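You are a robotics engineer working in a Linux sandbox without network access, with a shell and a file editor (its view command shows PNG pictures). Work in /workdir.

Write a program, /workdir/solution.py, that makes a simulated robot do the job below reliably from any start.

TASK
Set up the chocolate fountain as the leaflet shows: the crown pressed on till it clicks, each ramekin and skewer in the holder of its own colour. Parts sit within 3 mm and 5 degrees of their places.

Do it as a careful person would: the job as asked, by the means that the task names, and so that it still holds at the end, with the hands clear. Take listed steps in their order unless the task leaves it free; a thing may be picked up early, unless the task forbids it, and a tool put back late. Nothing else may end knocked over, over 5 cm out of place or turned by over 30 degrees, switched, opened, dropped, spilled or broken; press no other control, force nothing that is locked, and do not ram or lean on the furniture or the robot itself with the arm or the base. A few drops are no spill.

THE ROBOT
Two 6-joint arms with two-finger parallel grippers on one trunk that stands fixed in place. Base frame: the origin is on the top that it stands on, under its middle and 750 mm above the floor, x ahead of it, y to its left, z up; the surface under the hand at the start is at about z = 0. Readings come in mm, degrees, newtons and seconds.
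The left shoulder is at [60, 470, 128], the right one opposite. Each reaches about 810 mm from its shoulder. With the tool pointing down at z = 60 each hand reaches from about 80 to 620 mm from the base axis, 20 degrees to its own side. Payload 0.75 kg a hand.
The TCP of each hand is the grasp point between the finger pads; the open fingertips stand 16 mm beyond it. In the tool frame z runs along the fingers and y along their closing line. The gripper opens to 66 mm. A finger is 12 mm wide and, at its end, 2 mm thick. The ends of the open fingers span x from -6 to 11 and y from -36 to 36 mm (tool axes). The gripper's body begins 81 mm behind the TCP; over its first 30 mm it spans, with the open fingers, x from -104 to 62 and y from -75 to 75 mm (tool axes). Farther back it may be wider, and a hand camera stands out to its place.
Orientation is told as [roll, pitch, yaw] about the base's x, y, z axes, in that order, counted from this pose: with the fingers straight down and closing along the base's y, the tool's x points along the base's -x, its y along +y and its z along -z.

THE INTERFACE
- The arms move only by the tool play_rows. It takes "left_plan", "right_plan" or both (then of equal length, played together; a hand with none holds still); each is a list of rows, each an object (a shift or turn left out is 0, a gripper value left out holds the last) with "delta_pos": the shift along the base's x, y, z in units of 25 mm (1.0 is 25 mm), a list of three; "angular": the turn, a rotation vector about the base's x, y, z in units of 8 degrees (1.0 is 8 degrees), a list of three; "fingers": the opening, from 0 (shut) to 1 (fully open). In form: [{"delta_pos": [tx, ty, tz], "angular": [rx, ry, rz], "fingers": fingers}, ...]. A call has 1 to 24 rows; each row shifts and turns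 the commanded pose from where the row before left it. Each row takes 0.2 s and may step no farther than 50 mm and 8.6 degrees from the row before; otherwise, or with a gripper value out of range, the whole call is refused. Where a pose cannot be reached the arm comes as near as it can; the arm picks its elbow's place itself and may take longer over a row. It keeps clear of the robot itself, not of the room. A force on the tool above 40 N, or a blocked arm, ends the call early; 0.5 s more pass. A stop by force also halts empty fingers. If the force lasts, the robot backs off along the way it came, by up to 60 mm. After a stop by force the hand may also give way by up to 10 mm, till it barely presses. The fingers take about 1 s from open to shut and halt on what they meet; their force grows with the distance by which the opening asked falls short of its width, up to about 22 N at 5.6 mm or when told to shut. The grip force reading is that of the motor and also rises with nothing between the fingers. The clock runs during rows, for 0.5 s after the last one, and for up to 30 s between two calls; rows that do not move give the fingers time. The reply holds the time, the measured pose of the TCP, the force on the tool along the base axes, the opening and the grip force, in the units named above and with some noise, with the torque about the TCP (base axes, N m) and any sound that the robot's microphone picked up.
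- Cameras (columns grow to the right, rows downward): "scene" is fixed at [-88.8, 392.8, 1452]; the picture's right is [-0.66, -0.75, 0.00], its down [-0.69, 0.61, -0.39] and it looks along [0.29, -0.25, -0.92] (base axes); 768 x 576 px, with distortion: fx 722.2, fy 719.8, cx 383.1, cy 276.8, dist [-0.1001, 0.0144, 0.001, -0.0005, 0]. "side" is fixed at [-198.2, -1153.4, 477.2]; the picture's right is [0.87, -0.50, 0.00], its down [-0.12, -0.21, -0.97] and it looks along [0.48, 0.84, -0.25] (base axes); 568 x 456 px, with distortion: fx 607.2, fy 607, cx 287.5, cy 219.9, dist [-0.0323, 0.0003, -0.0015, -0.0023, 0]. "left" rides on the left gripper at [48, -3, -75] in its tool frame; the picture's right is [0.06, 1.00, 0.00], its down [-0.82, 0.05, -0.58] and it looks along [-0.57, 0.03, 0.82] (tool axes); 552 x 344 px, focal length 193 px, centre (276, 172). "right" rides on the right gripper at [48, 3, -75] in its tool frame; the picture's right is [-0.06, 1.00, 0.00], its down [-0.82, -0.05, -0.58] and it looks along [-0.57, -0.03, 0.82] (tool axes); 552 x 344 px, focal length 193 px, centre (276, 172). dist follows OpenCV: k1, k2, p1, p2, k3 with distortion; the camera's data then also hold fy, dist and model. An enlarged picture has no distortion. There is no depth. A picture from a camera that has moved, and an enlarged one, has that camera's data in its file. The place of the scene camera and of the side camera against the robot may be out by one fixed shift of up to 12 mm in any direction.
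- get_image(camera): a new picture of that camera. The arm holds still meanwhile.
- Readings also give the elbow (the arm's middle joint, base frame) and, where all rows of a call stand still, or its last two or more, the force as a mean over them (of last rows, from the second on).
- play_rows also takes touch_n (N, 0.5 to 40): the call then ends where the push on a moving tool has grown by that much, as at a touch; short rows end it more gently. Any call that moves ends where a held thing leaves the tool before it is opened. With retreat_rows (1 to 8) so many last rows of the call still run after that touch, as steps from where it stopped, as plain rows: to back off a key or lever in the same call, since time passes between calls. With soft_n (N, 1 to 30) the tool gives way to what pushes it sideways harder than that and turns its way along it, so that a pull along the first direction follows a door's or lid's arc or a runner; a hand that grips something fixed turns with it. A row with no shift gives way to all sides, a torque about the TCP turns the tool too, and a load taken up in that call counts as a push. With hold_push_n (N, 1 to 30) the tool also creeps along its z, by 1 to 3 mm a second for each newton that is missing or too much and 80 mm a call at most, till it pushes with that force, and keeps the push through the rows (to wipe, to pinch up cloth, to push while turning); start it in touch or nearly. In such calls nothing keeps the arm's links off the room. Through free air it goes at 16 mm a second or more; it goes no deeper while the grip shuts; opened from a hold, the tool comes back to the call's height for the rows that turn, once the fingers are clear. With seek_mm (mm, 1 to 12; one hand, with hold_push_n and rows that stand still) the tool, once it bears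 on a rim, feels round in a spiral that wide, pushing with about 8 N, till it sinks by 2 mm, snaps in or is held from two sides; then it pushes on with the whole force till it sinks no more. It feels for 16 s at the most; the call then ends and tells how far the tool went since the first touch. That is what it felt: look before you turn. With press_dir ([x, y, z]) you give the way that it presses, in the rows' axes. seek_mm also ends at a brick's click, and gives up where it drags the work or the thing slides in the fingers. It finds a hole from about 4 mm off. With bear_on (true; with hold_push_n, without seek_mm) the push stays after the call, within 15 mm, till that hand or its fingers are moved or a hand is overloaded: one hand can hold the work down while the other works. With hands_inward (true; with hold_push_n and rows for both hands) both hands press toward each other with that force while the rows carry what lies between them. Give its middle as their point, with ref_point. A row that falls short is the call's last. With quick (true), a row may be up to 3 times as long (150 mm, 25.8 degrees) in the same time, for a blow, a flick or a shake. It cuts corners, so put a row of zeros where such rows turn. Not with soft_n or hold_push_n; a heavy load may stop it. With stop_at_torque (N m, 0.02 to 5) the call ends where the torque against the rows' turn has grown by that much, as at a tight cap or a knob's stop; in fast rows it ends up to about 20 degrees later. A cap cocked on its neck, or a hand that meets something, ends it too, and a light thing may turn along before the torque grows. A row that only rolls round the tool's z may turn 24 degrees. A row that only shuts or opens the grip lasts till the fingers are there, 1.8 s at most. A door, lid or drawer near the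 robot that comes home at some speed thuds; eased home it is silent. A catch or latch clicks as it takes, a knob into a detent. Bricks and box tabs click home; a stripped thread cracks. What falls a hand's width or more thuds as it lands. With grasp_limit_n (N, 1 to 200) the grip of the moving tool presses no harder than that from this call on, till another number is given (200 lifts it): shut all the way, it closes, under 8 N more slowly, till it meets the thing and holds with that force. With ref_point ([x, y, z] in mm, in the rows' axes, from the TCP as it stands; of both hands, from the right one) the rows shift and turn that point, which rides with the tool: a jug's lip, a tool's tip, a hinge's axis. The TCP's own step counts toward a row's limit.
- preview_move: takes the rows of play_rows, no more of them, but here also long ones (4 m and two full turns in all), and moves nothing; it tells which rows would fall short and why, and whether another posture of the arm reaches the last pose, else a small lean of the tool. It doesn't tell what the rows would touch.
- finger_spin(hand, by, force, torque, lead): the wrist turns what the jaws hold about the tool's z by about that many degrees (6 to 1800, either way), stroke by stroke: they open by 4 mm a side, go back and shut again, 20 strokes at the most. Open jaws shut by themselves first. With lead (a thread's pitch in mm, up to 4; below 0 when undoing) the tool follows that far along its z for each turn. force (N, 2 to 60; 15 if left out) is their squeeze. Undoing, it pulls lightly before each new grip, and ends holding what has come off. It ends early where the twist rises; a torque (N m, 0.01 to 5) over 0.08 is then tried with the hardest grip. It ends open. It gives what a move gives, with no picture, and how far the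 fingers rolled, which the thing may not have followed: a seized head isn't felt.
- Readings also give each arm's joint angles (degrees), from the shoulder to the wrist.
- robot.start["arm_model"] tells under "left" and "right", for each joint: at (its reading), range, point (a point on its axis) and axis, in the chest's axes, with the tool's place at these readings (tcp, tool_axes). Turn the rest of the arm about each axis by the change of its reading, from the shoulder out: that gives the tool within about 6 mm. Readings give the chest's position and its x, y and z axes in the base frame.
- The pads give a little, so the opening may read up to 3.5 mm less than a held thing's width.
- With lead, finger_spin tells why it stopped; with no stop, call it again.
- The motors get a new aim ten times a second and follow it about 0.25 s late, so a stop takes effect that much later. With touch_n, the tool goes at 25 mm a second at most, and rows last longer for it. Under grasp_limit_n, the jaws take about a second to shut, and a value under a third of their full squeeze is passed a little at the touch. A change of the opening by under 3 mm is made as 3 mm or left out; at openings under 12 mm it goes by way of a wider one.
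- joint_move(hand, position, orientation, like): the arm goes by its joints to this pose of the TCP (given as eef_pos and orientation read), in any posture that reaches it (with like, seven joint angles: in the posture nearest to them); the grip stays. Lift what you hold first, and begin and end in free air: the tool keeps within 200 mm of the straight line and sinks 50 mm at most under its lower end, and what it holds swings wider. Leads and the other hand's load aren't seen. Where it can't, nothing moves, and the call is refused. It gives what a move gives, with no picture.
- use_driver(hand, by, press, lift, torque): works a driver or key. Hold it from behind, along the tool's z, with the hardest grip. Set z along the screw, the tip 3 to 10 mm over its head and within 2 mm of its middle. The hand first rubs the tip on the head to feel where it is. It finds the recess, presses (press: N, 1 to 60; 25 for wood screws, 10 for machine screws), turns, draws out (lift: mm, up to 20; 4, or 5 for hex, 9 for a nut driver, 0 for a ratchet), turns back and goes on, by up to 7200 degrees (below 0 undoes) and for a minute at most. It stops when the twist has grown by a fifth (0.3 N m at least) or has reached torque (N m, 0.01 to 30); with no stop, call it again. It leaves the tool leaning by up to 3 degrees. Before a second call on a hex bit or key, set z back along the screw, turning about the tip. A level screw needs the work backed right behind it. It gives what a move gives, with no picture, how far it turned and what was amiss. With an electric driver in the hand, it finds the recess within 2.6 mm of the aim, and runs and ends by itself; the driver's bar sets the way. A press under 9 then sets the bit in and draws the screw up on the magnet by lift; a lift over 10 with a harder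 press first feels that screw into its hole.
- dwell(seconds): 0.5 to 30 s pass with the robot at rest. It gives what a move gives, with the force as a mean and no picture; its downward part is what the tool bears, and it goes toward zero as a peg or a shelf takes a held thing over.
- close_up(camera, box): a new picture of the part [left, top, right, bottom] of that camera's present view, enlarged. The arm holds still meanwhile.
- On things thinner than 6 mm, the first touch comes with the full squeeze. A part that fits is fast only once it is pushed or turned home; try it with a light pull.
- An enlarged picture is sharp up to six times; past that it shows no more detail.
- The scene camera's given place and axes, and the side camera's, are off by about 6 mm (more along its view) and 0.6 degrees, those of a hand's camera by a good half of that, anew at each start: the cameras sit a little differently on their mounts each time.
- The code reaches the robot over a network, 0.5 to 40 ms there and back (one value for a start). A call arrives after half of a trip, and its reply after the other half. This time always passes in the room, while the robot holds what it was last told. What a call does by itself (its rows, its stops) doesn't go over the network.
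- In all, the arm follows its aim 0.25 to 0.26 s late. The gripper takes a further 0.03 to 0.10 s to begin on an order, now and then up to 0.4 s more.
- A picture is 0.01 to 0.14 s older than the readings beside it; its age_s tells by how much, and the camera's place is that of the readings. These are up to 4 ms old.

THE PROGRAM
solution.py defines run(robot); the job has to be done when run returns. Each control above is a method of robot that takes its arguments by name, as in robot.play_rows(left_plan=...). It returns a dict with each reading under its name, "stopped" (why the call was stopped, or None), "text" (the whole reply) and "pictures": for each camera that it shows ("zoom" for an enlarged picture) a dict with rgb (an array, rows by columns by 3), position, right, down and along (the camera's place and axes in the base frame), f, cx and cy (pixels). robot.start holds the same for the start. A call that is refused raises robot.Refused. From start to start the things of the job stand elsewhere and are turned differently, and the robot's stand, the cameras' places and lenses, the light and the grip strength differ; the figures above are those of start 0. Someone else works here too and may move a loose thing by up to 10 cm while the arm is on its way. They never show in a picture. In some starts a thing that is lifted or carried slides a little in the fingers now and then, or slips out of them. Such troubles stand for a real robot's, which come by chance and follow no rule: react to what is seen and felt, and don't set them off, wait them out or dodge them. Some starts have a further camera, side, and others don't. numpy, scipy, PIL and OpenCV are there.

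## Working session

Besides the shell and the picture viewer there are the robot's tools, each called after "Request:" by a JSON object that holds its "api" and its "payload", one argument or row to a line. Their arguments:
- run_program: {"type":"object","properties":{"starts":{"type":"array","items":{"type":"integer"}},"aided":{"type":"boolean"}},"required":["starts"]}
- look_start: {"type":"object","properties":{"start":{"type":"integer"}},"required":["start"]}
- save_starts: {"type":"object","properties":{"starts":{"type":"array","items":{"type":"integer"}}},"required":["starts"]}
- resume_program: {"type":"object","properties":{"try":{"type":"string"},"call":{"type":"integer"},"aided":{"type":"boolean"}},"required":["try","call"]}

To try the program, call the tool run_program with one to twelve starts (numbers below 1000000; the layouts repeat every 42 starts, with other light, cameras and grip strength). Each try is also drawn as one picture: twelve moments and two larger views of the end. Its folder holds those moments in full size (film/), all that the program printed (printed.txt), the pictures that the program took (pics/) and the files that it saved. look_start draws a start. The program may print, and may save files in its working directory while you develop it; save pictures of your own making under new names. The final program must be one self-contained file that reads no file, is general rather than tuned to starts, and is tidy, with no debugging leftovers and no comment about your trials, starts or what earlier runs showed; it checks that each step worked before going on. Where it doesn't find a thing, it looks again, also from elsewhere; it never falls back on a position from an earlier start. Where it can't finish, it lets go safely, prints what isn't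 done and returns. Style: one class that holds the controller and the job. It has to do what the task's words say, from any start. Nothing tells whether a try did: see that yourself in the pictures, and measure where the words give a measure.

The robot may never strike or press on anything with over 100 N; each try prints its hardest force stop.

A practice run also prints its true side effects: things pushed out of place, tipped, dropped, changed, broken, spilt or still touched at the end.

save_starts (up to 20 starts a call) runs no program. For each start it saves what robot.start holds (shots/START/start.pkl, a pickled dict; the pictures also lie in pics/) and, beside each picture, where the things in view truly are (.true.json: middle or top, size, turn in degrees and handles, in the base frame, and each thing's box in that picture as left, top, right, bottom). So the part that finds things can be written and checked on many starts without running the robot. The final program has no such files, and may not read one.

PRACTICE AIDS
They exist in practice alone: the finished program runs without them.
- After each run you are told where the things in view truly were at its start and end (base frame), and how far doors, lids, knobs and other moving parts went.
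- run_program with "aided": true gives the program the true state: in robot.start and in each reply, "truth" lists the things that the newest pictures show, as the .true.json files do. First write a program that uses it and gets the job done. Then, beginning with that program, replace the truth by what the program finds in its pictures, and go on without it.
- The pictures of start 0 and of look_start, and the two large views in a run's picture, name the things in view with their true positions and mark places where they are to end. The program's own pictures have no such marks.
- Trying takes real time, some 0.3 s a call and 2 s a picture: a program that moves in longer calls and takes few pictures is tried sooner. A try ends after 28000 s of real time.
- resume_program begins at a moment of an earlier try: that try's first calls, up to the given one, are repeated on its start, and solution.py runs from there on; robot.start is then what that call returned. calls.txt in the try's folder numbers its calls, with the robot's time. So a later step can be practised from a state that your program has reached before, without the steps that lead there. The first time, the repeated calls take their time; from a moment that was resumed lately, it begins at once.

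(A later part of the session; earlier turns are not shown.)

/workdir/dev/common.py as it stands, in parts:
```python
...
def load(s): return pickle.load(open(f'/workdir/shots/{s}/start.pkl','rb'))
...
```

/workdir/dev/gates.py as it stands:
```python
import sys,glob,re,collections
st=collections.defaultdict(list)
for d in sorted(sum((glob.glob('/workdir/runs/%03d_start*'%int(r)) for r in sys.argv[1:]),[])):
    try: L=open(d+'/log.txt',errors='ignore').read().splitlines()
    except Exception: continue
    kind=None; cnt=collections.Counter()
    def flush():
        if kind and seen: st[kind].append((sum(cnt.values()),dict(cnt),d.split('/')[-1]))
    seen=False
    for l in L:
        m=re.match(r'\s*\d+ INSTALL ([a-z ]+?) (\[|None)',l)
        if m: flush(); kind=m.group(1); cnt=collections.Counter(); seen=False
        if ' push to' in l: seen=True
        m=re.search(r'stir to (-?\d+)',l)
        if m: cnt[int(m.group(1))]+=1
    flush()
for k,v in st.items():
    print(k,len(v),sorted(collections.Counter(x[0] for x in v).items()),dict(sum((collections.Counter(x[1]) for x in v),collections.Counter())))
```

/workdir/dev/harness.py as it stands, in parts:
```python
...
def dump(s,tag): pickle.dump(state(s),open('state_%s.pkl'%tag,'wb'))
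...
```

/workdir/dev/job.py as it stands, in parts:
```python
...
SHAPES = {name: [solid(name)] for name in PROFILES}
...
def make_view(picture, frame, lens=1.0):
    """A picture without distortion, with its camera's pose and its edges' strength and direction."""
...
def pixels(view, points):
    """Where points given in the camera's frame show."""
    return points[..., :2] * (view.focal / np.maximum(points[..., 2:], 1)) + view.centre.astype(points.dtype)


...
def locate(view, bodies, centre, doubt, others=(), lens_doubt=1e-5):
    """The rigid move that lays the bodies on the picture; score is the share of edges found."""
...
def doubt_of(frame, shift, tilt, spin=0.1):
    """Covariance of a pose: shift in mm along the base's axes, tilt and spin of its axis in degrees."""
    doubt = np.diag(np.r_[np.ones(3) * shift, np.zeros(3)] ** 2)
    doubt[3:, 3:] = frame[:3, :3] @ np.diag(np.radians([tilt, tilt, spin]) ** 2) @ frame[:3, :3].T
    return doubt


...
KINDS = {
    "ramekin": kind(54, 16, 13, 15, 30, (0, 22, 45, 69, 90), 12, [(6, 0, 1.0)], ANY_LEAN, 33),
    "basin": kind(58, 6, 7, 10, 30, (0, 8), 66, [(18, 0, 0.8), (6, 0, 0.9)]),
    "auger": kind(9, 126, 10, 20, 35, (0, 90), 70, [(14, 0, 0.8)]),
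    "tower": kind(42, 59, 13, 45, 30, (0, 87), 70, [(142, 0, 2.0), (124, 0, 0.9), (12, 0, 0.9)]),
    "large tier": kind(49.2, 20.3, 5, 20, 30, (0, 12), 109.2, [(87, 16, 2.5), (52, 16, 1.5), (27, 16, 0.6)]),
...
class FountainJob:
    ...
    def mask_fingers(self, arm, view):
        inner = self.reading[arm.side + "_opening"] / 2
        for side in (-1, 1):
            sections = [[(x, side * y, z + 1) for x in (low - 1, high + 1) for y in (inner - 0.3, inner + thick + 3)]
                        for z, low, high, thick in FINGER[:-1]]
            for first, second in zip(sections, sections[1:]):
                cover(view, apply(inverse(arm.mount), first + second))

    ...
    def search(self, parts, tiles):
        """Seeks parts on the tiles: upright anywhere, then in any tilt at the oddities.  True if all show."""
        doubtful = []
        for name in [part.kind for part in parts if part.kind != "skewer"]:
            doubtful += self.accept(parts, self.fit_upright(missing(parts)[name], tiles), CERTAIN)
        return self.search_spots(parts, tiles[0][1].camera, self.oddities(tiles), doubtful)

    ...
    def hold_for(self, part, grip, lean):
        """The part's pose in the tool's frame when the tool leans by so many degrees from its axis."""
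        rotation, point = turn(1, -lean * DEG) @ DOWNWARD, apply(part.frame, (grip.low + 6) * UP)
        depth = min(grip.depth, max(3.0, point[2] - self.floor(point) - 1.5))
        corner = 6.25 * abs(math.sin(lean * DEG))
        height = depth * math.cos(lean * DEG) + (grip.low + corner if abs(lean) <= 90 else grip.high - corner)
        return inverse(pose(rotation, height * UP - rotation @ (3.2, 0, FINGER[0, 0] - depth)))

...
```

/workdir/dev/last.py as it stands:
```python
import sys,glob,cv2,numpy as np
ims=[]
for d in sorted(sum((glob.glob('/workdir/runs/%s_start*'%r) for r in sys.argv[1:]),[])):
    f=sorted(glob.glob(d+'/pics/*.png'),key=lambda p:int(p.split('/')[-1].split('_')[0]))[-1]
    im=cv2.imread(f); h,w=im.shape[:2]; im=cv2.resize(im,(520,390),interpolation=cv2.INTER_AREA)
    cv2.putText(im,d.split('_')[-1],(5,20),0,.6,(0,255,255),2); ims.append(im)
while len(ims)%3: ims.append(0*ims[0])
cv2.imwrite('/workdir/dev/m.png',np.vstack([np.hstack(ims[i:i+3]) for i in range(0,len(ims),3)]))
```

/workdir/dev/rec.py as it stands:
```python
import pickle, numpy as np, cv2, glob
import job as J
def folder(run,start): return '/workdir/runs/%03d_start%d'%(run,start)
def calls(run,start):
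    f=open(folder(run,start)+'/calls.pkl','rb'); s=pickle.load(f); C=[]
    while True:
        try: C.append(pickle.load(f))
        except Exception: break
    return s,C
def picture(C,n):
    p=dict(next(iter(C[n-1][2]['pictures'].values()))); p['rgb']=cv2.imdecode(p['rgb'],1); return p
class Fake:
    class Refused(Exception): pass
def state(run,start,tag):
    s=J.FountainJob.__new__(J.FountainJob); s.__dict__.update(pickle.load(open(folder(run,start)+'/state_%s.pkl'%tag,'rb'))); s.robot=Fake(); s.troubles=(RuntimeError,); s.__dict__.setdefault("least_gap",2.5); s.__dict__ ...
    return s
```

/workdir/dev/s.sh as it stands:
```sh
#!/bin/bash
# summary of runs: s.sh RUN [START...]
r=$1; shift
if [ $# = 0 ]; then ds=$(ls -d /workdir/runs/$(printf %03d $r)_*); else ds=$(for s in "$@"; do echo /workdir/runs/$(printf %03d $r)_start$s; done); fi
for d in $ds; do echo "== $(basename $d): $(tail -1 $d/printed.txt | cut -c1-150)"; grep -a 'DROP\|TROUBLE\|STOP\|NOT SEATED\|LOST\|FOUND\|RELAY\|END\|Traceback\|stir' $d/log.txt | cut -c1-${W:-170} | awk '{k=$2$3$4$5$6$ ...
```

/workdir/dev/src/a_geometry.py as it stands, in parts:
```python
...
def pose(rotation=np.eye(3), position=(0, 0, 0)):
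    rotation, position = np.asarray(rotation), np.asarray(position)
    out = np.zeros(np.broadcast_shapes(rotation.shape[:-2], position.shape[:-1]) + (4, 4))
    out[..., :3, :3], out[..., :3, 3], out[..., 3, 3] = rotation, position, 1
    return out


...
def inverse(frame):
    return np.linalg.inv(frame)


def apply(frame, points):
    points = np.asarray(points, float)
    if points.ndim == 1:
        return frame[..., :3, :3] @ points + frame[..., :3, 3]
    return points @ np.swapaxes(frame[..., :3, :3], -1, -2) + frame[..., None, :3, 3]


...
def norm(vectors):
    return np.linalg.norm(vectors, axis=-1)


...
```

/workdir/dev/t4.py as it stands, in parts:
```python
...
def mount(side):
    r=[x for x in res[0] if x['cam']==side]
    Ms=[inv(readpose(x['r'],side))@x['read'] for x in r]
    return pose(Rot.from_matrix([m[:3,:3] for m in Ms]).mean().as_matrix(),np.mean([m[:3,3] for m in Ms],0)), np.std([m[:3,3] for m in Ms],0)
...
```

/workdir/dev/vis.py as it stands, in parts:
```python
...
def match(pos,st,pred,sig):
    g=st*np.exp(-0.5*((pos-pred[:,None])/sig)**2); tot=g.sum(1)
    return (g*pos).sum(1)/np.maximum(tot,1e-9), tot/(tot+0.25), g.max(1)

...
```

```bash
cd /workdir/dev; H=12 ./s.sh 27 | grep -v ' stir \|LOST' | cut -c1-150; python gates.py 27; for s in 66 68 70 75 78 81; do grep -a 'DONE' ../runs/027_start$s/log.txt | grep  'basin\|tower' | cut -c6-70 | tr '\n' ';'; echo; done; grep -a 'DONE skewer' ../runs/027_start81/log.txt; python last.py 027
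```

```text
== 027_start66: The fountain is set up.
 402 TROUBLE RuntimeError("the skewer's tip doesn't show") < install place sight_tip
 630 END 1170s cpu 57s mem 578MB
== 027_start68: The fountain is set up.
 653 END 1270s cpu 58s mem 592MB
== 027_start70: Not in place: skewer - the skewer can't be found
 111 STOP stopped in row 6 (right hand): the held thing left the tool; the commanded pose is now the measured one
 111 TROUBLE RuntimeError('the arm was stopped: stopped in row 6 (right hand): the held thing left the tool; the commanded pose is now the measured on
 122 FOUND ramekin [ 282.  -212.7   12.1] t0.4 1
 299 TROUBLE RuntimeError('the medium tier is not where it was') < install fetch close_in aim_at
 308 FOUND medium tier [278.3 359.7  11.9] t0.1 None
 663 NOT SEATED skewer None
 676 FOUND skewer [316.5 220.3  53.8] t86.6 1
== 027_start75: The fountain is set up.
 636 END 1087s cpu 59s mem 601MB
== 027_start78: The fountain is set up.
 633 END 1182s cpu 62s mem 595MB
== 027_start81: The fountain is set up.
 104 TROUBLE RuntimeError('something has been moved') < install fetch close_in aim_at
 115 FOUND ramekin [ 302.3 -217.5   12.6] t0.5 1
 623 TROUBLE RuntimeError("the skewer's tip doesn't show") < install place sight_tip
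 657 END 1169s cpu 66s mem 657MB
ramekin 18 [(0, 17), (1, 1)] {-3: 1}
basin 6 [(0, 6)] {}
auger 6 [(0, 3), (1, 2), (2, 1)] {5: 3, -6: 1}
tower 6 [(0, 6)] {}
large tier 6 [(0, 5), (1, 1)] {18: 1}
medium tier 6 [(0, 4), (1, 2)] {15: 2}
small tier 6 [(0, 2), (1, 2), (2, 2)] {4: 1, -6: 1, 13: 4}
crown 6 [(0, 4), (1, 2)] {0: 2}
skewer 36 [(0, 35), (1, 1)] {21: 1}
DONE basin [-0.1  0.5 -0.1] t0.1;DONE tower [0.3 0.6 0. ] t0.7;
DONE basin [-1.2 -0.2 -0.7] t0.0;DONE tower [-0.4 -0.4  0.7] t0.3;
DONE basin [-0.7  0.8 -0.8] t0.1;DONE tower [-0.4 -0.3  0.1] t0.8;
DONE basin [ 1.  -0.9 -0.6] t0.1;DONE tower [-0.1  1.  -0.1] t1.0;
DONE basin [ 1.4 -0.3 -0.8] t0.0;DONE tower [ 0.5 -0.1 -0. ] t0.9;
DONE basin [-0.7  0.8  0. ] t0.1;DONE tower [-0.6  0.4 -0.1] t0.8;
 419 DONE skewer [ 0. -0.  0.] t0.0
 468 DONE skewer [0. 0. 0.] t0.0
 498 DONE skewer [0. 0. 0.] t0.0
 549 DONE skewer [-0.  0.  0.] t0.0
 582 DONE skewer [0. 0. 0.] t0.0
 653 DONE skewer [0. 0. 0.] t0.0
```

View /workdir/dev/m.png

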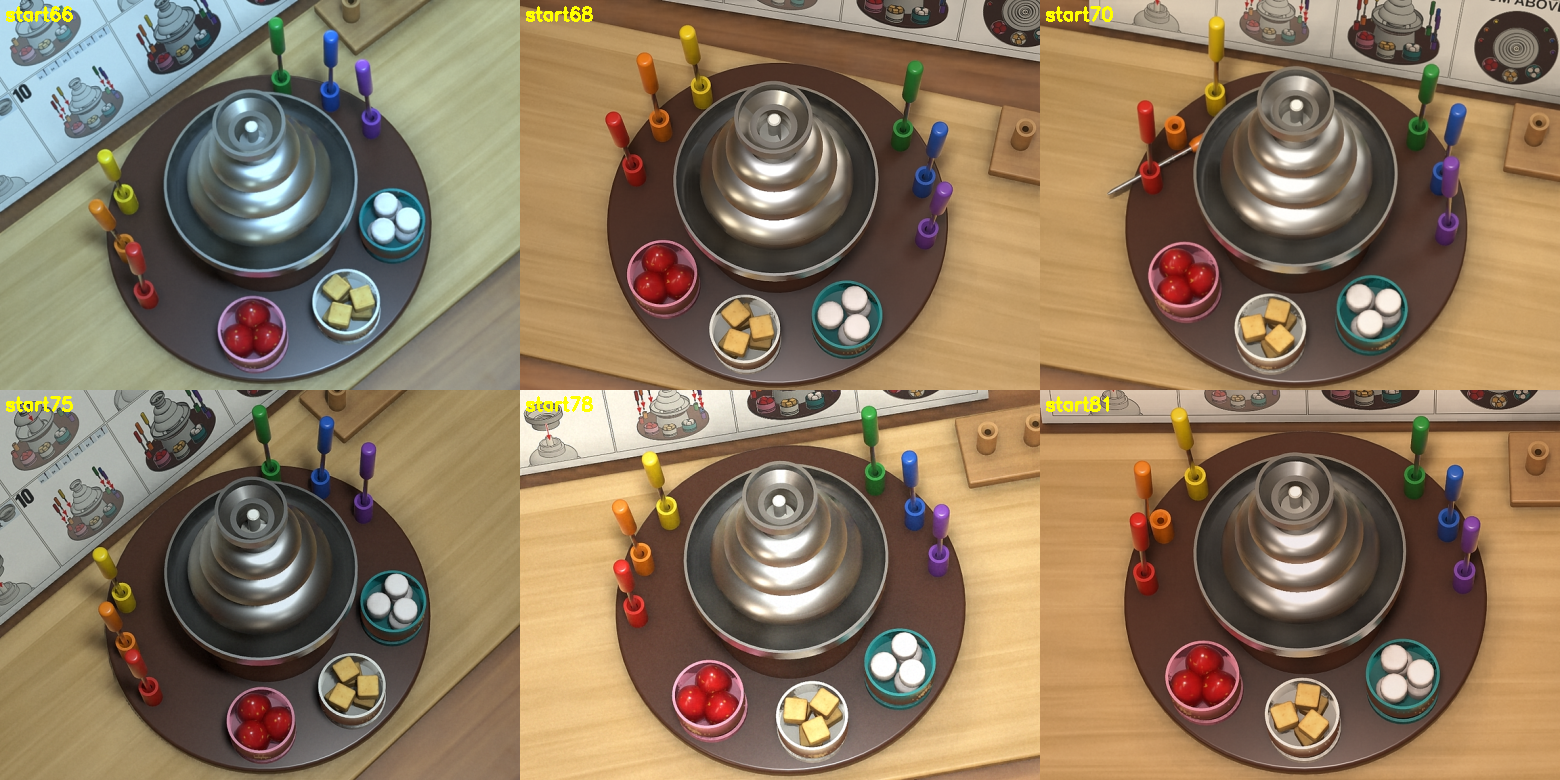

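```bash
cd /workdir/dev; awk '$1>=612 && $1<=653' ../runs/027_start81/log.txt | grep -av 'swing' | cut -c1-150; echo; awk '$1>=640 && $1<=663' ../runs/027_start70/log.txt | grep -av 'swing' | cut -c1-150
```

```text
 613    fit look_in_hand left skewer 0.77 n87 [402.6 198.4  74.5] t2.6 moved [-1.3  1.1  1.6] 2.6deg
 613   tip -0.7000000000000002
 615    fit look_in_hand left skewer 0.69 n79 [388.5 172.8  73.9] t0.2 moved [-0.1 -0.1  0. ] 0.2deg
 615   tip None
 617    fit look_in_hand left skewer 0.72 n79 [411.1 200.1  73.1] t0.2 moved [0.1 0.  0. ] 0.1deg
 617   tip None
 619    fit look_in_hand left skewer 0.58 n75 [384.4 170.4  72.9] t0.5 moved [-0. -0. -0.] 0.0deg
 619   tip 23.8
 621    fit look_in_hand left skewer 0.53 n85 [405.6 196.7  73.5] t0.4 moved [-0.3  0.2  0.2] 0.4deg
 621   tip None
 623    fit look_in_hand left skewer 0.60 n86 [390.8 174.4  74.4] t0.2 moved [-0.2  0.2  0.1] 0.3deg
 623   tip -12.2
 623 TROUBLE RuntimeError("the skewer's tip doesn't show") < install place sight_tip
 624   grip 0 -> 10.5
 624 INSTALL skewer [388.2 175.8  74.8] t2.1 1114s
 625    fit look_in_hand left skewer 0.68 n79 [386.9 177.3  74.4] t2.4 moved [-0.3  0.2 -0. ] 0.2deg
 626   travel left [-33.  11.  83. -17.  79.  68.] err [-1.  -0.1  0.6]
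 628    fit look_in_hand left skewer 0.74 n83 [413.  191.   73.6] t2.4 moved [0.4 2.3 0.3] 2.1deg
 628   tip -0.7000000000000002
 630    fit look_in_hand left skewer 0.80 n82 [384.4 189.5  74.5] t0.3 moved [ 0. -0.  0.] 0.1deg
 630   tip 8.8
 632    fit look_in_hand left skewer 0.72 n84 [416.8 184.2  72.8] t0.4 moved [0.  0.3 0.1] 0.2deg
 632   tip -5.7
 634    fit look_in_hand left skewer 0.79 n83 [379.7 189.9  74.3] t0.2 moved [0.  0.1 0. ] 0.1deg
 634   tip 5.3
 636    fit look_in_hand left skewer 0.70 n84 [410.5 185.2  73.6] t0.2 moved [0.  0.1 0. ] 0.0deg
 636   tip 1.2999999999999998
 637    fit look_in_hand left skewer 0.74 n73 [410.4 184.8  73.7] t0.2 moved [0.  0.1 0.1] 0.1deg
 637    locate align plate score 0.68 n 504 [-0.1  0.5  0.3] [-0.37 -0.1  -0.16] sd [0.12 0.13 0.27]
 639   push to 36 h 37.2 off [ 0.4 -0.5] F [10.8, -7.3, 2.7]
 640    fit look_in_hand left skewer 0.77 n73 [398.8 186.2  60.8] t0.2 moved [-0.   0.1  0. ] 0.0deg
 640    locate align plate score 0.69 n 469 [0.  0.1 0.4] [-0.43 -0.24 -0.06] sd [0.11 0.13 0.29]
 641   settle 1 [ 0.2 -0.3  2.5]
 642   push to 22 h 28.8 off [ 1.  -2.6] F [4.7, -1.8, 12.6]
 643   stir to 21 h 28.3 off [ 0.7 -4. ] F [10.8, -7.4, 8.0]
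 645    fit look_in_hand left skewer 0.67 n73 [397.6 186.9  59.1] t0.4 moved [-0.2  0.2  0.1] 0.2deg
 645    locate align plate score 0.68 n 466 [-0.   0.2 -0.1] [-0.38 -0.16 -0.02] sd [0.11 0.13 0.29]
 646   settle 1 [-0.2 -0.3  2.4]
 647   push to 22 h 23.5 off [-0.7  0.9] F [1.0, -1.1, 5.3]
 648   push to 4 h 4.8 off [1.  0.6] F [1.6, -0.3, 6.3]
 649   push to -3 h -1.6 off [0.6 1.1] F [3.0, -1.4, 8.3]
 653    locate align plate score 0.65 n 566 [ 0.1 -0.5 -0.1] [-0.06  0.01 -0.06] sd [0.08 0.1  0.19]
 653    fit place left skewer 0.68 n74 [397.1 184.3  23.8] t1.6 moved [-1.1  1.9 -0.2] 1.6deg
 653 DONE skewer [0. 0. 0.] t0.0

 641   travel right [-50. -15.  85.   0. 100.   0.] err [3.8 5.5 2.5]
 642    fit look_in_hand left skewer 0.79 n79 [185.4  -6.6 149.7] t2.8 moved [-0.1 -1.3  1.2] 0.4deg
 643   travel left [-42.   3.  95.   1.  63.  -3.] err [0.9 3.1 1.3]
 645    fit look_in_hand left skewer 0.71 n82 [395.  197.1  72.9] t2.0 moved [-0.8  0.5 -0.6] 1.7deg
 645   tip -2.7
 647    fit look_in_hand left skewer 0.48 n76 [377.9 170.9  72.4] t0.2 moved [ 0.2 -0.1 -0. ] 0.1deg
 647   tip 28.8
 649    fit look_in_hand left skewer 0.53 n86 [402.1 198.2  73.2] t0.0 moved [-0.   0.1  0.2] 0.2deg
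 649   tip None
 651    fit look_in_hand left skewer 0.51 n85 [376.2 166.7  74.4] t0.4 moved [-0.1  0.   0.1] 0.1deg
 651   tip 2.3
 652    fit look_in_hand left skewer 0.59 n72 [377.  166.3  74.4] t0.6 moved [0.  0.1 0. ] 0.2deg
 652    locate align plate score 0.72 n 215 [-0.4 -0.4  0.9] [-0.01 -0.29 -0.26] sd [0.26 0.2  0.65]
 654   push to 36 h 36.6 off [1.9 0.5] F [0.3, 0.3, 3.9]
 655    fit look_in_hand left skewer 0.60 n72 [392.3 183.   60.5] t0.5 moved [0.2 0.1 0. ] 0.2deg
 655    locate align plate score 0.70 n 232 [0.4 0.1 0.1] [-0.09 -0.34 -0.21] sd [0.21 0.22 0.46]
 656   settle 1 [0.9 0.5 1.9]
 657   push to 22 h 22.7 off [-0.9 -0.1] F [0.5, -1.0, 5.1]
 658   push to 4 h 4.0 off [ 0.  -1.3] F [1.0, -0.8, 5.0]
 659   push to -3 h -1.4 off [ 0.6 -1.9] F [2.3, -1.6, 7.8]
 663    locate align plate score 0.74 n 249 [-0.1 -0.3  0.3] [-0.09 -0.41 -0.12] sd [0.17 0.15 0.35]
 663    fit place left skewer 0.28 n82 [389.9 181.8  24.2] t0.8 moved [0.4 0.2 0.2] 0.8deg
 663 LOST skewer [390.3 181.6  24. ] t0.0
 663 NOT SEATED skewer None
 663 INSTALL skewer None 1181s
```

```bash
cd /workdir/dev; cat > /tmp/v.py <<'EOF'
import cv2,numpy as np,glob
def tips(run,a,b):
    return [cv2.imread(f) for f in sorted(glob.glob('/workdir/runs/%s/fits/tip*.png'%run)) if a<=int(f[-8:-4])<=b]
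T=np.hstack(tips('027_start81',612,640)+tips('027_start70',640,660))
ims=[cv2.imread('/workdir/runs/027_start81/fits/%s.jpg'%n) for n in ('0613_0','0636_0','0653_1')]+[cv2.imread('/workdir/runs/027_start70/fits/%s.jpg'%n) for n in ('0651_0',)]
B=np.hstack([cv2.resize(i,(400,400)) for i in ims])
T=cv2.resize(T,(1600,T.shape[0]*1600//T.shape[1]))
cv2.imwrite('/workdir/dev/m.png',np.vstack([T,B]))
EOF
python /tmp/v.py
```

```text
(no output)
```

View /workdir/dev/m.png

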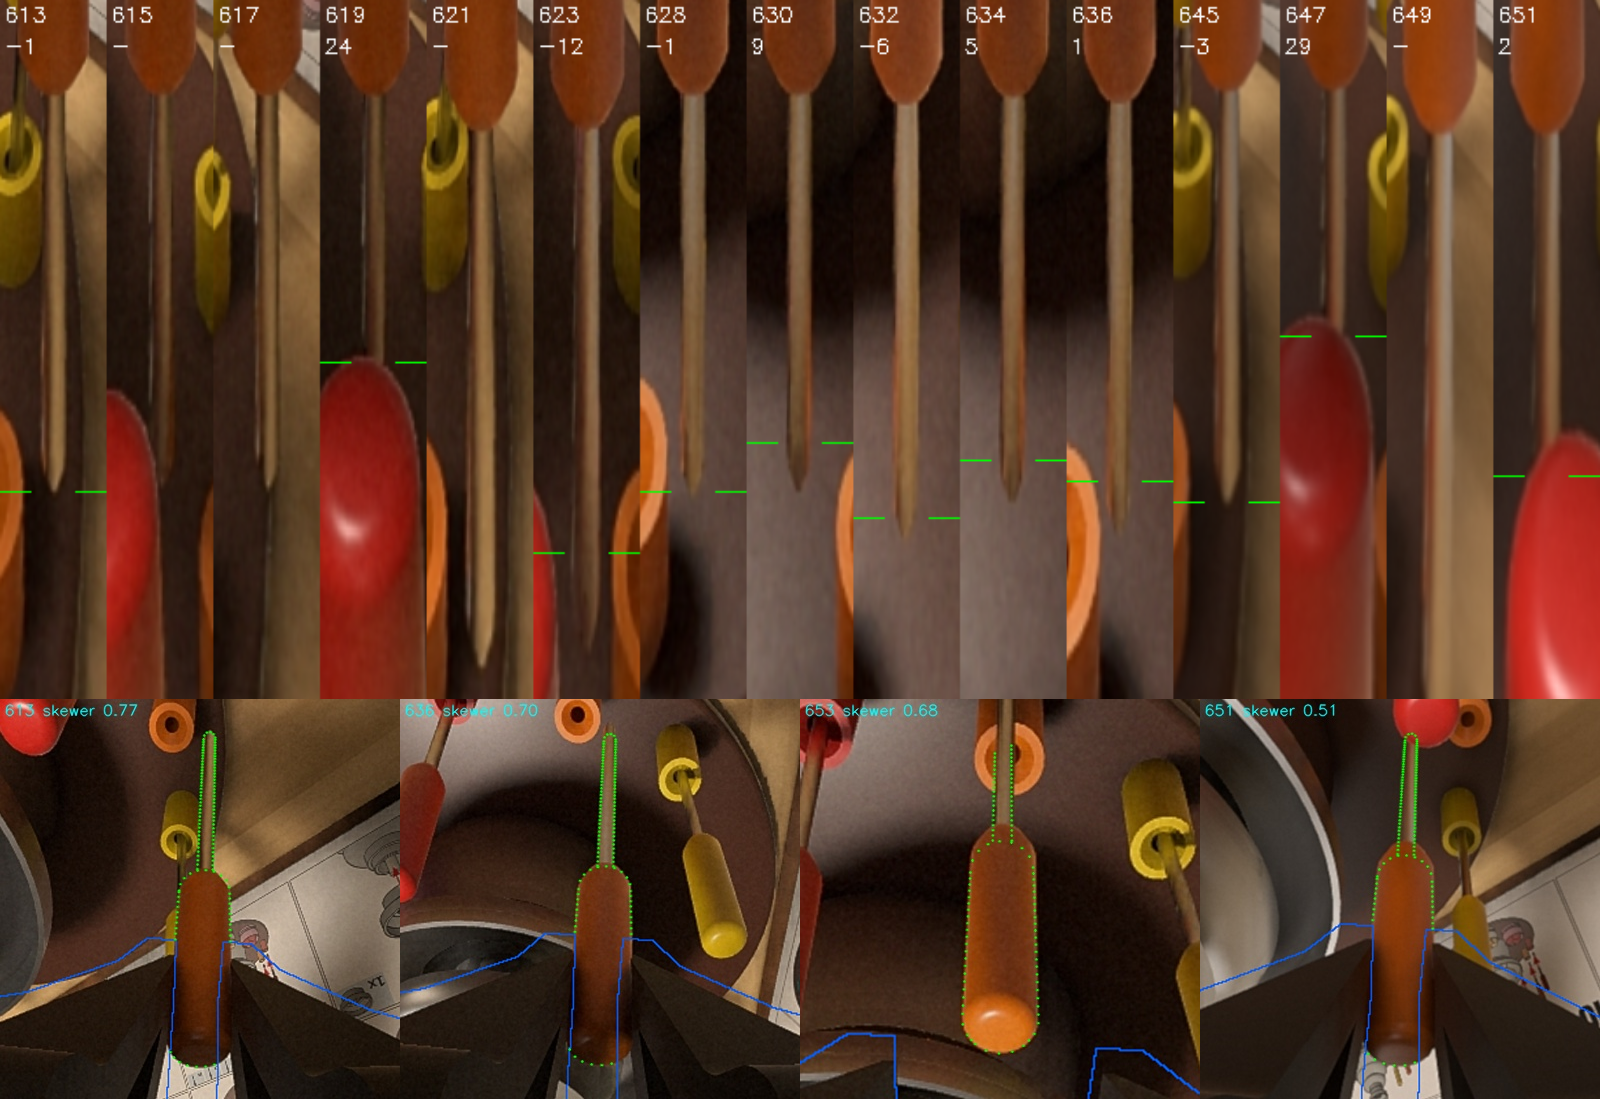

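```bash
cd /workdir/dev; cat > tips.py <<'EOF'
import sys,glob,re,numpy as np,collections
seqs=[]
for d in sorted(sum((glob.glob('/workdir/runs/%03d_start*'%int(r)) for r in sys.argv[1:]),[])):
    try: L=open(d+'/log.txt',errors='ignore').read().splitlines()
    except Exception: continue
    cur=None
    for l in L:
        if 'INSTALL' in l: cur=None
        m=re.match(r'\s*(\d+)\s+tip (\S+)',l)
        if m:
            if cur is None: cur=[d[-11:],int(m.group(1)),[],[]]; seqs.append(cur)
            cur[2].append(None if m.group(2)=='None' else round(float(m.group(2))))
        m=re.search(r'push to (22|-3) h (\S+)',l)
        if m and cur: cur[3].append(float(m.group(2)))
print(len(seqs),sorted(collections.Counter(len(s[2]) for s in seqs).items()))
print('first',sorted(collections.Counter(s[2][0] if s[2][0] is not None else 99 for s in seqs).items()))
for s in seqs:
    if len(s[2])>2: print(*s)
print(np.percentile([s[3][-1] for s in seqs if s[3]],[0,5,50,95,100]))
EOF
python tips.py 22 23 24 26 27
```

```text
178 [(2, 112), (3, 41), (4, 8), (5, 10), (6, 7)]
first [(-24, 1), (-22, 1), (-21, 2), (-19, 1), (-15, 1), (-13, 1), (-11, 2), (-10, 1), (-9, 3), (-8, 3), (-7, 5), (-6, 4), (-5, 5), (-4, 6), (-3, 6), (-2, 22), (-1, 53), (0, 26), (1, 17), (4, 1), (99, 17)]
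022_start23 428 [-1, -4, 5, None, 0] [23.7, 0.5]
022_start23 634 [-1, 13, -13, -14, 12, -4] [22.4, -3.8]
022_start24 464 [-4, None, 0] [24.8, 3.4]
022_start24 591 [-21, 17, -2] [25.3, 0.7]
022_start25 569 [-22, 18, None, 0] [23.7, -1.2]
022_start26 496 [-2, None, 2] [22.9, 2.0]
022_start26 623 [-6, 6, -1] [21.8, -0.7]
022_start26 654 [None, -2, 0] [25.3, 0.5]
022_start28 461 [-1, None, -1] [21.9, 0.6]
022_start28 601 [None, 0, -1] [23.3, -0.0]
022_start29 423 [-2, None, 0] [21.4, -4.2]
022_start29 550 [None, 0, -1] [21.3, -2.9]
023_start30 613 [0, None, 0] [20.9, -1.3]
023_start30 748 [None, -1, None, 0] [22.4, 0.5]
023_start31 388 [1, None, 1] [21.6, -0.2]
023_start31 520 [-11, 10, -1] [22.6, -2.5]
023_start32 415 [-3, None, 1] [21.1, -0.2]
023_start32 542 [None, None, None, -20, -3] [22.8, -2.1]
023_start32 626 [-1, 13, None, -17, 2] [23.0, -1.8]
023_start33 367 [0, None, 1] [24.5, 1.5]
023_start33 495 [None, 0, -4, 4, -1] [21.8, -2.0]
023_start34 721 [-4, None, 2] [25.5, -1.4]
023_start35 544 [None, -1, -3] [23.9, 0.5]
024_start36 411 [0, None, 2] [22.4, -1.7]
024_start36 564 [None, -1, 11, None, None, -10] []
024_start37 391 [-2, None, 2] [21.1, 0.4]
024_start37 502 [4, -4, 1] [21.9, -1.0]
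024_start37 553 [None, -1, 1] [25.2, -1.3]
024_start37 584 [None, -1, 10, None, -3] [23.0, -0.6]
024_start38 396 [1, -18, 17, None, -4, -2] [21.8, -1.3]
024_start39 404 [-1, -10, 9, None, 1] [22.5, -1.0]
024_start39 487 [1, -4, 3] [23.3, -0.2]
024_start39 536 [-15, 13, 0] [23.1, -0.4]
024_start41 448 [-4, None, 3] [23.1, -0.5]
024_start41 605 [None, -8, None, 0] [24.5, 0.6]
024_start50 389 [-1, None, 0] [22.5, -0.1]
024_start50 515 [None, 0, -3] [22.8, -1.2]
024_start50 596 [-1, None, None, 6, -7, 1] [24.3, -2.0]
026_start64 368 [-1, None, 0] [22.3, -0.5]
026_start64 493 [None, -16, -2] [24.5, 0.9]
026_start64 570 [-1, None, -4] [23.5, -0.2]
026_start72 388 [-2, -4, 2] [21.2, 1.2]
026_start72 525 [None, -9, None, 0] [24.8, 0.0]
026_start74 373 [-2, -16, 14, None, -1] [22.6, -1.1]
026_start74 583 [-1, 24, None, None, None, 11] []
026_start77 405 [0, None, 0] [21.4, -1.5]
026_start77 534 [-13, 11, None, 1] [19.5, -1.3]
026_start83 414 [-3, None, 0] [20.9, -1.9]
026_start83 469 [None, 2, -2] [23.1, -1.5]
026_start83 552 [-9, 8, 0] [21.3, 0.3]
026_start83 632 [-1, -9, None, 10, -2] [21.8, -0.2]
027_start66 392 [-1, -23, 17, -9, 7, -18] []
027_start66 487 [0, -6, 3] [25.8, -1.1]
027_start66 537 [None, -7, -3] [23.3, 1.1]
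027_start68 419 [-9, None, 1] [25.4, -1.3]
027_start70 420 [-7, -4, 6, None, 0] [24.4, -2.0]
027_start70 559 [-24, 19, -1] [25.7, -0.4]
027_start70 645 [-3, 29, None, 2] [22.7, -1.4]
027_start75 403 [-3, None, 3] [23.1, -0.3]
027_start75 535 [None, 0, -1] [22.7, -1.0]
027_start78 405 [-2, None, -1] [23.8, 0.5]
027_start78 532 [-7, 7, None, 0] [21.5, -0.7]
027_start81 404 [0, None, 0] [23.0, -1.1]
027_start81 531 [-21, 17, None, -1] [23.4, 0.1]
027_start81 613 [-1, None, None, 24, None, -12] []
027_start81 628 [-1, 9, -6, 5, 1] [28.8, 23.5, -1.6]
[-4.2   -2.9   -1.     1.135  3.4  ]
```

```bash
cd /workdir/dev; cat > tipdata.py <<'EOF'
import os; os.environ['OPENBLAS_NUM_THREADS']='1'
import sys,glob,re,pickle,numpy as np,cv2
from rec import *
out=[]
for d in sorted(sum((glob.glob('/workdir/runs/%03d_start*'%int(r)) for r in sys.argv[2:]),[])):
    run,start=map(int,re.findall(r'\d+',d[-12:])[-2:]); L=open(d+'/log.txt',errors='ignore').read().splitlines(); seqs=[]; cur=None
    for l in L:
        m=re.match(r'\s*(\d+) INSTALL',l)
        if m: cur=None; tag='%04d'%int(m.group(1))
        m=re.match(r'\s*(\d+)\s+fit look_in_hand (left|right) skewer',l)
        if m: side=m.group(2); last=int(m.group(1))
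        m=re.match(r'\s*(\d+)\s+tip (\S+)',l)
        if m:
            if cur is None: cur=dict(name='%d_%d_%s'%(run,start,m.group(1)),tag=tag,side=side,calls=[],old=[]); seqs.append(cur)
            cur['calls'].append(int(m.group(1))); cur['old'].append(None if m.group(2)=='None' else round(float(m.group(2))))
    if not seqs: continue
    s0,C=calls(run,start)
    for q in seqs:
        S=state(run,start,q['tag']); arm=S.arms[q['side']]; views=[]
        for n in q['calls']:
            S.reading=next(C[k][2] for k in range(n-1,0,-1) if q['side']+'_opening' in C[k][2])
            v=J.make_view(picture(C,n),arm.mount.copy(),arm.lens); S.mask_fingers(arm,v); views.append(v)
        part=J.Record(kind='skewer',frame=J.pose(position=(0,0,100))); S.fixtures=[]; S.parts=[]
        for a in S.arms.values(): a.part=None
        fits=[]
        for lean in range(5,31,5):
            hold=S.hold_for(part,J.KINDS['skewer'],lean)
            f=J.locate(views[0],[(J.SHAPES['skewer'],hold)],J.PADS,J.doubt_of(hold,1.8,2.5)); f.frame=f.move@hold; fits.append(f)
        f=max(fits,key=lambda f:f.score); local=J.inverse(arm.mount)@f.frame
        z=np.arange(70,-45,-.5); sd=np.cross(local[:3,2],local[:3,3]); sd/=J.norm(sd)
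        P=J.apply(local,z[:,None]*J.UP)[:,None]+np.arange(-9,9.1,.25)[:,None]*sd
        q['strips']=[cv2.remap(v.rgb,J.pixels(v,P).astype(np.float32),None,cv2.INTER_LINEAR) for v in views]
        q['score']=f.score; q['local']=local; q['scale']=views[0].focal/local[2,3]; out.append(q)
    print(d,len(out),flush=True)
pickle.dump(out,open(sys.argv[1],'wb'))
EOF
(timeout 550 python tipdata.py /tmp/tipsA.pkl 22 23 26 > /tmp/a.log 2>&1 &); timeout 550 python tipdata.py /tmp/tipsB.pkl 24 27 | tail -1; sleep 45; tail -2 /tmp/a.log
```

```text
/workdir/runs/027_start81 75
/workdir/runs/026_start77 97
/workdir/runs/026_start83 103
```

```bash
cd /workdir/dev; cat > tipdet.py <<'EOF'
import pickle,numpy as np,cv2,sys,collections
D=pickle.load(open('/tmp/tipsA.pkl','rb'))+pickle.load(open('/tmp/tipsB.pkl','rb'))
Z=np.arange(70,-45,-.5); X=np.arange(-9,9.1,.25)
norm=lambda v: np.linalg.norm(v,axis=-1)
def profile(strip):
    s=strip.astype(np.float32); s=cv2.GaussianBlur(2*s-s.mean(2,keepdims=True),(0,0),.8)[:,::2]   # 0.5 mm columns, 18 is the axis
    s=cv2.blur(s,(1,5))
    def line(c):
        left,right=s[:,c-7:c-5].mean(1,keepdims=True),s[:,c+6:c+8].mean(1,keepdims=True)
        inner=s[:,c-4:c+5]
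        out=np.maximum(inner-np.maximum(left,right),np.minimum(left,right)-inner).clip(0)
        return np.sort(norm(out),1)[:,-3:].mean(1)/(abs(s[:,c-7:c+8]).mean((1,2))+25)
    return line(18),np.minimum(line(8),line(28))
if __name__=='__main__':
    rows=[]
    names=sys.argv[1:]
    for q in D:
        if q['name'] in names:
            for k,st in enumerate(q['strips']):
                a,b=profile(st); im=cv2.resize(st[...,::-1],None,fx=.7,fy=2); pl=np.full((len(Z)*2,40,3),30,np.uint8)
                for c,col in((b,(0,0,255)),(a,(255,255,255))): cv2.polylines(pl,[np.c_[np.clip(c*100,0,39),np.arange(len(Z))*2].astype(np.int32)],False,col)
                pl[280,:]=(0,255,0); cv2.putText(im,q['name'][3:] if k==0 else '',(0,10),0,.35,(255,255,255)); rows.append(np.hstack([im,pl]))
    n=17
    while len(rows)%n: rows.append(0*rows[0])
    cv2.imwrite('m.png',np.vstack([np.hstack(rows[i:i+n]) for i in range(0,len(rows),n)]))
EOF
python tipdet.py 27_81_628 27_81_613 27_66_392 22_23_634 23_32_542 24_38_396
```

```text
(no output)
```

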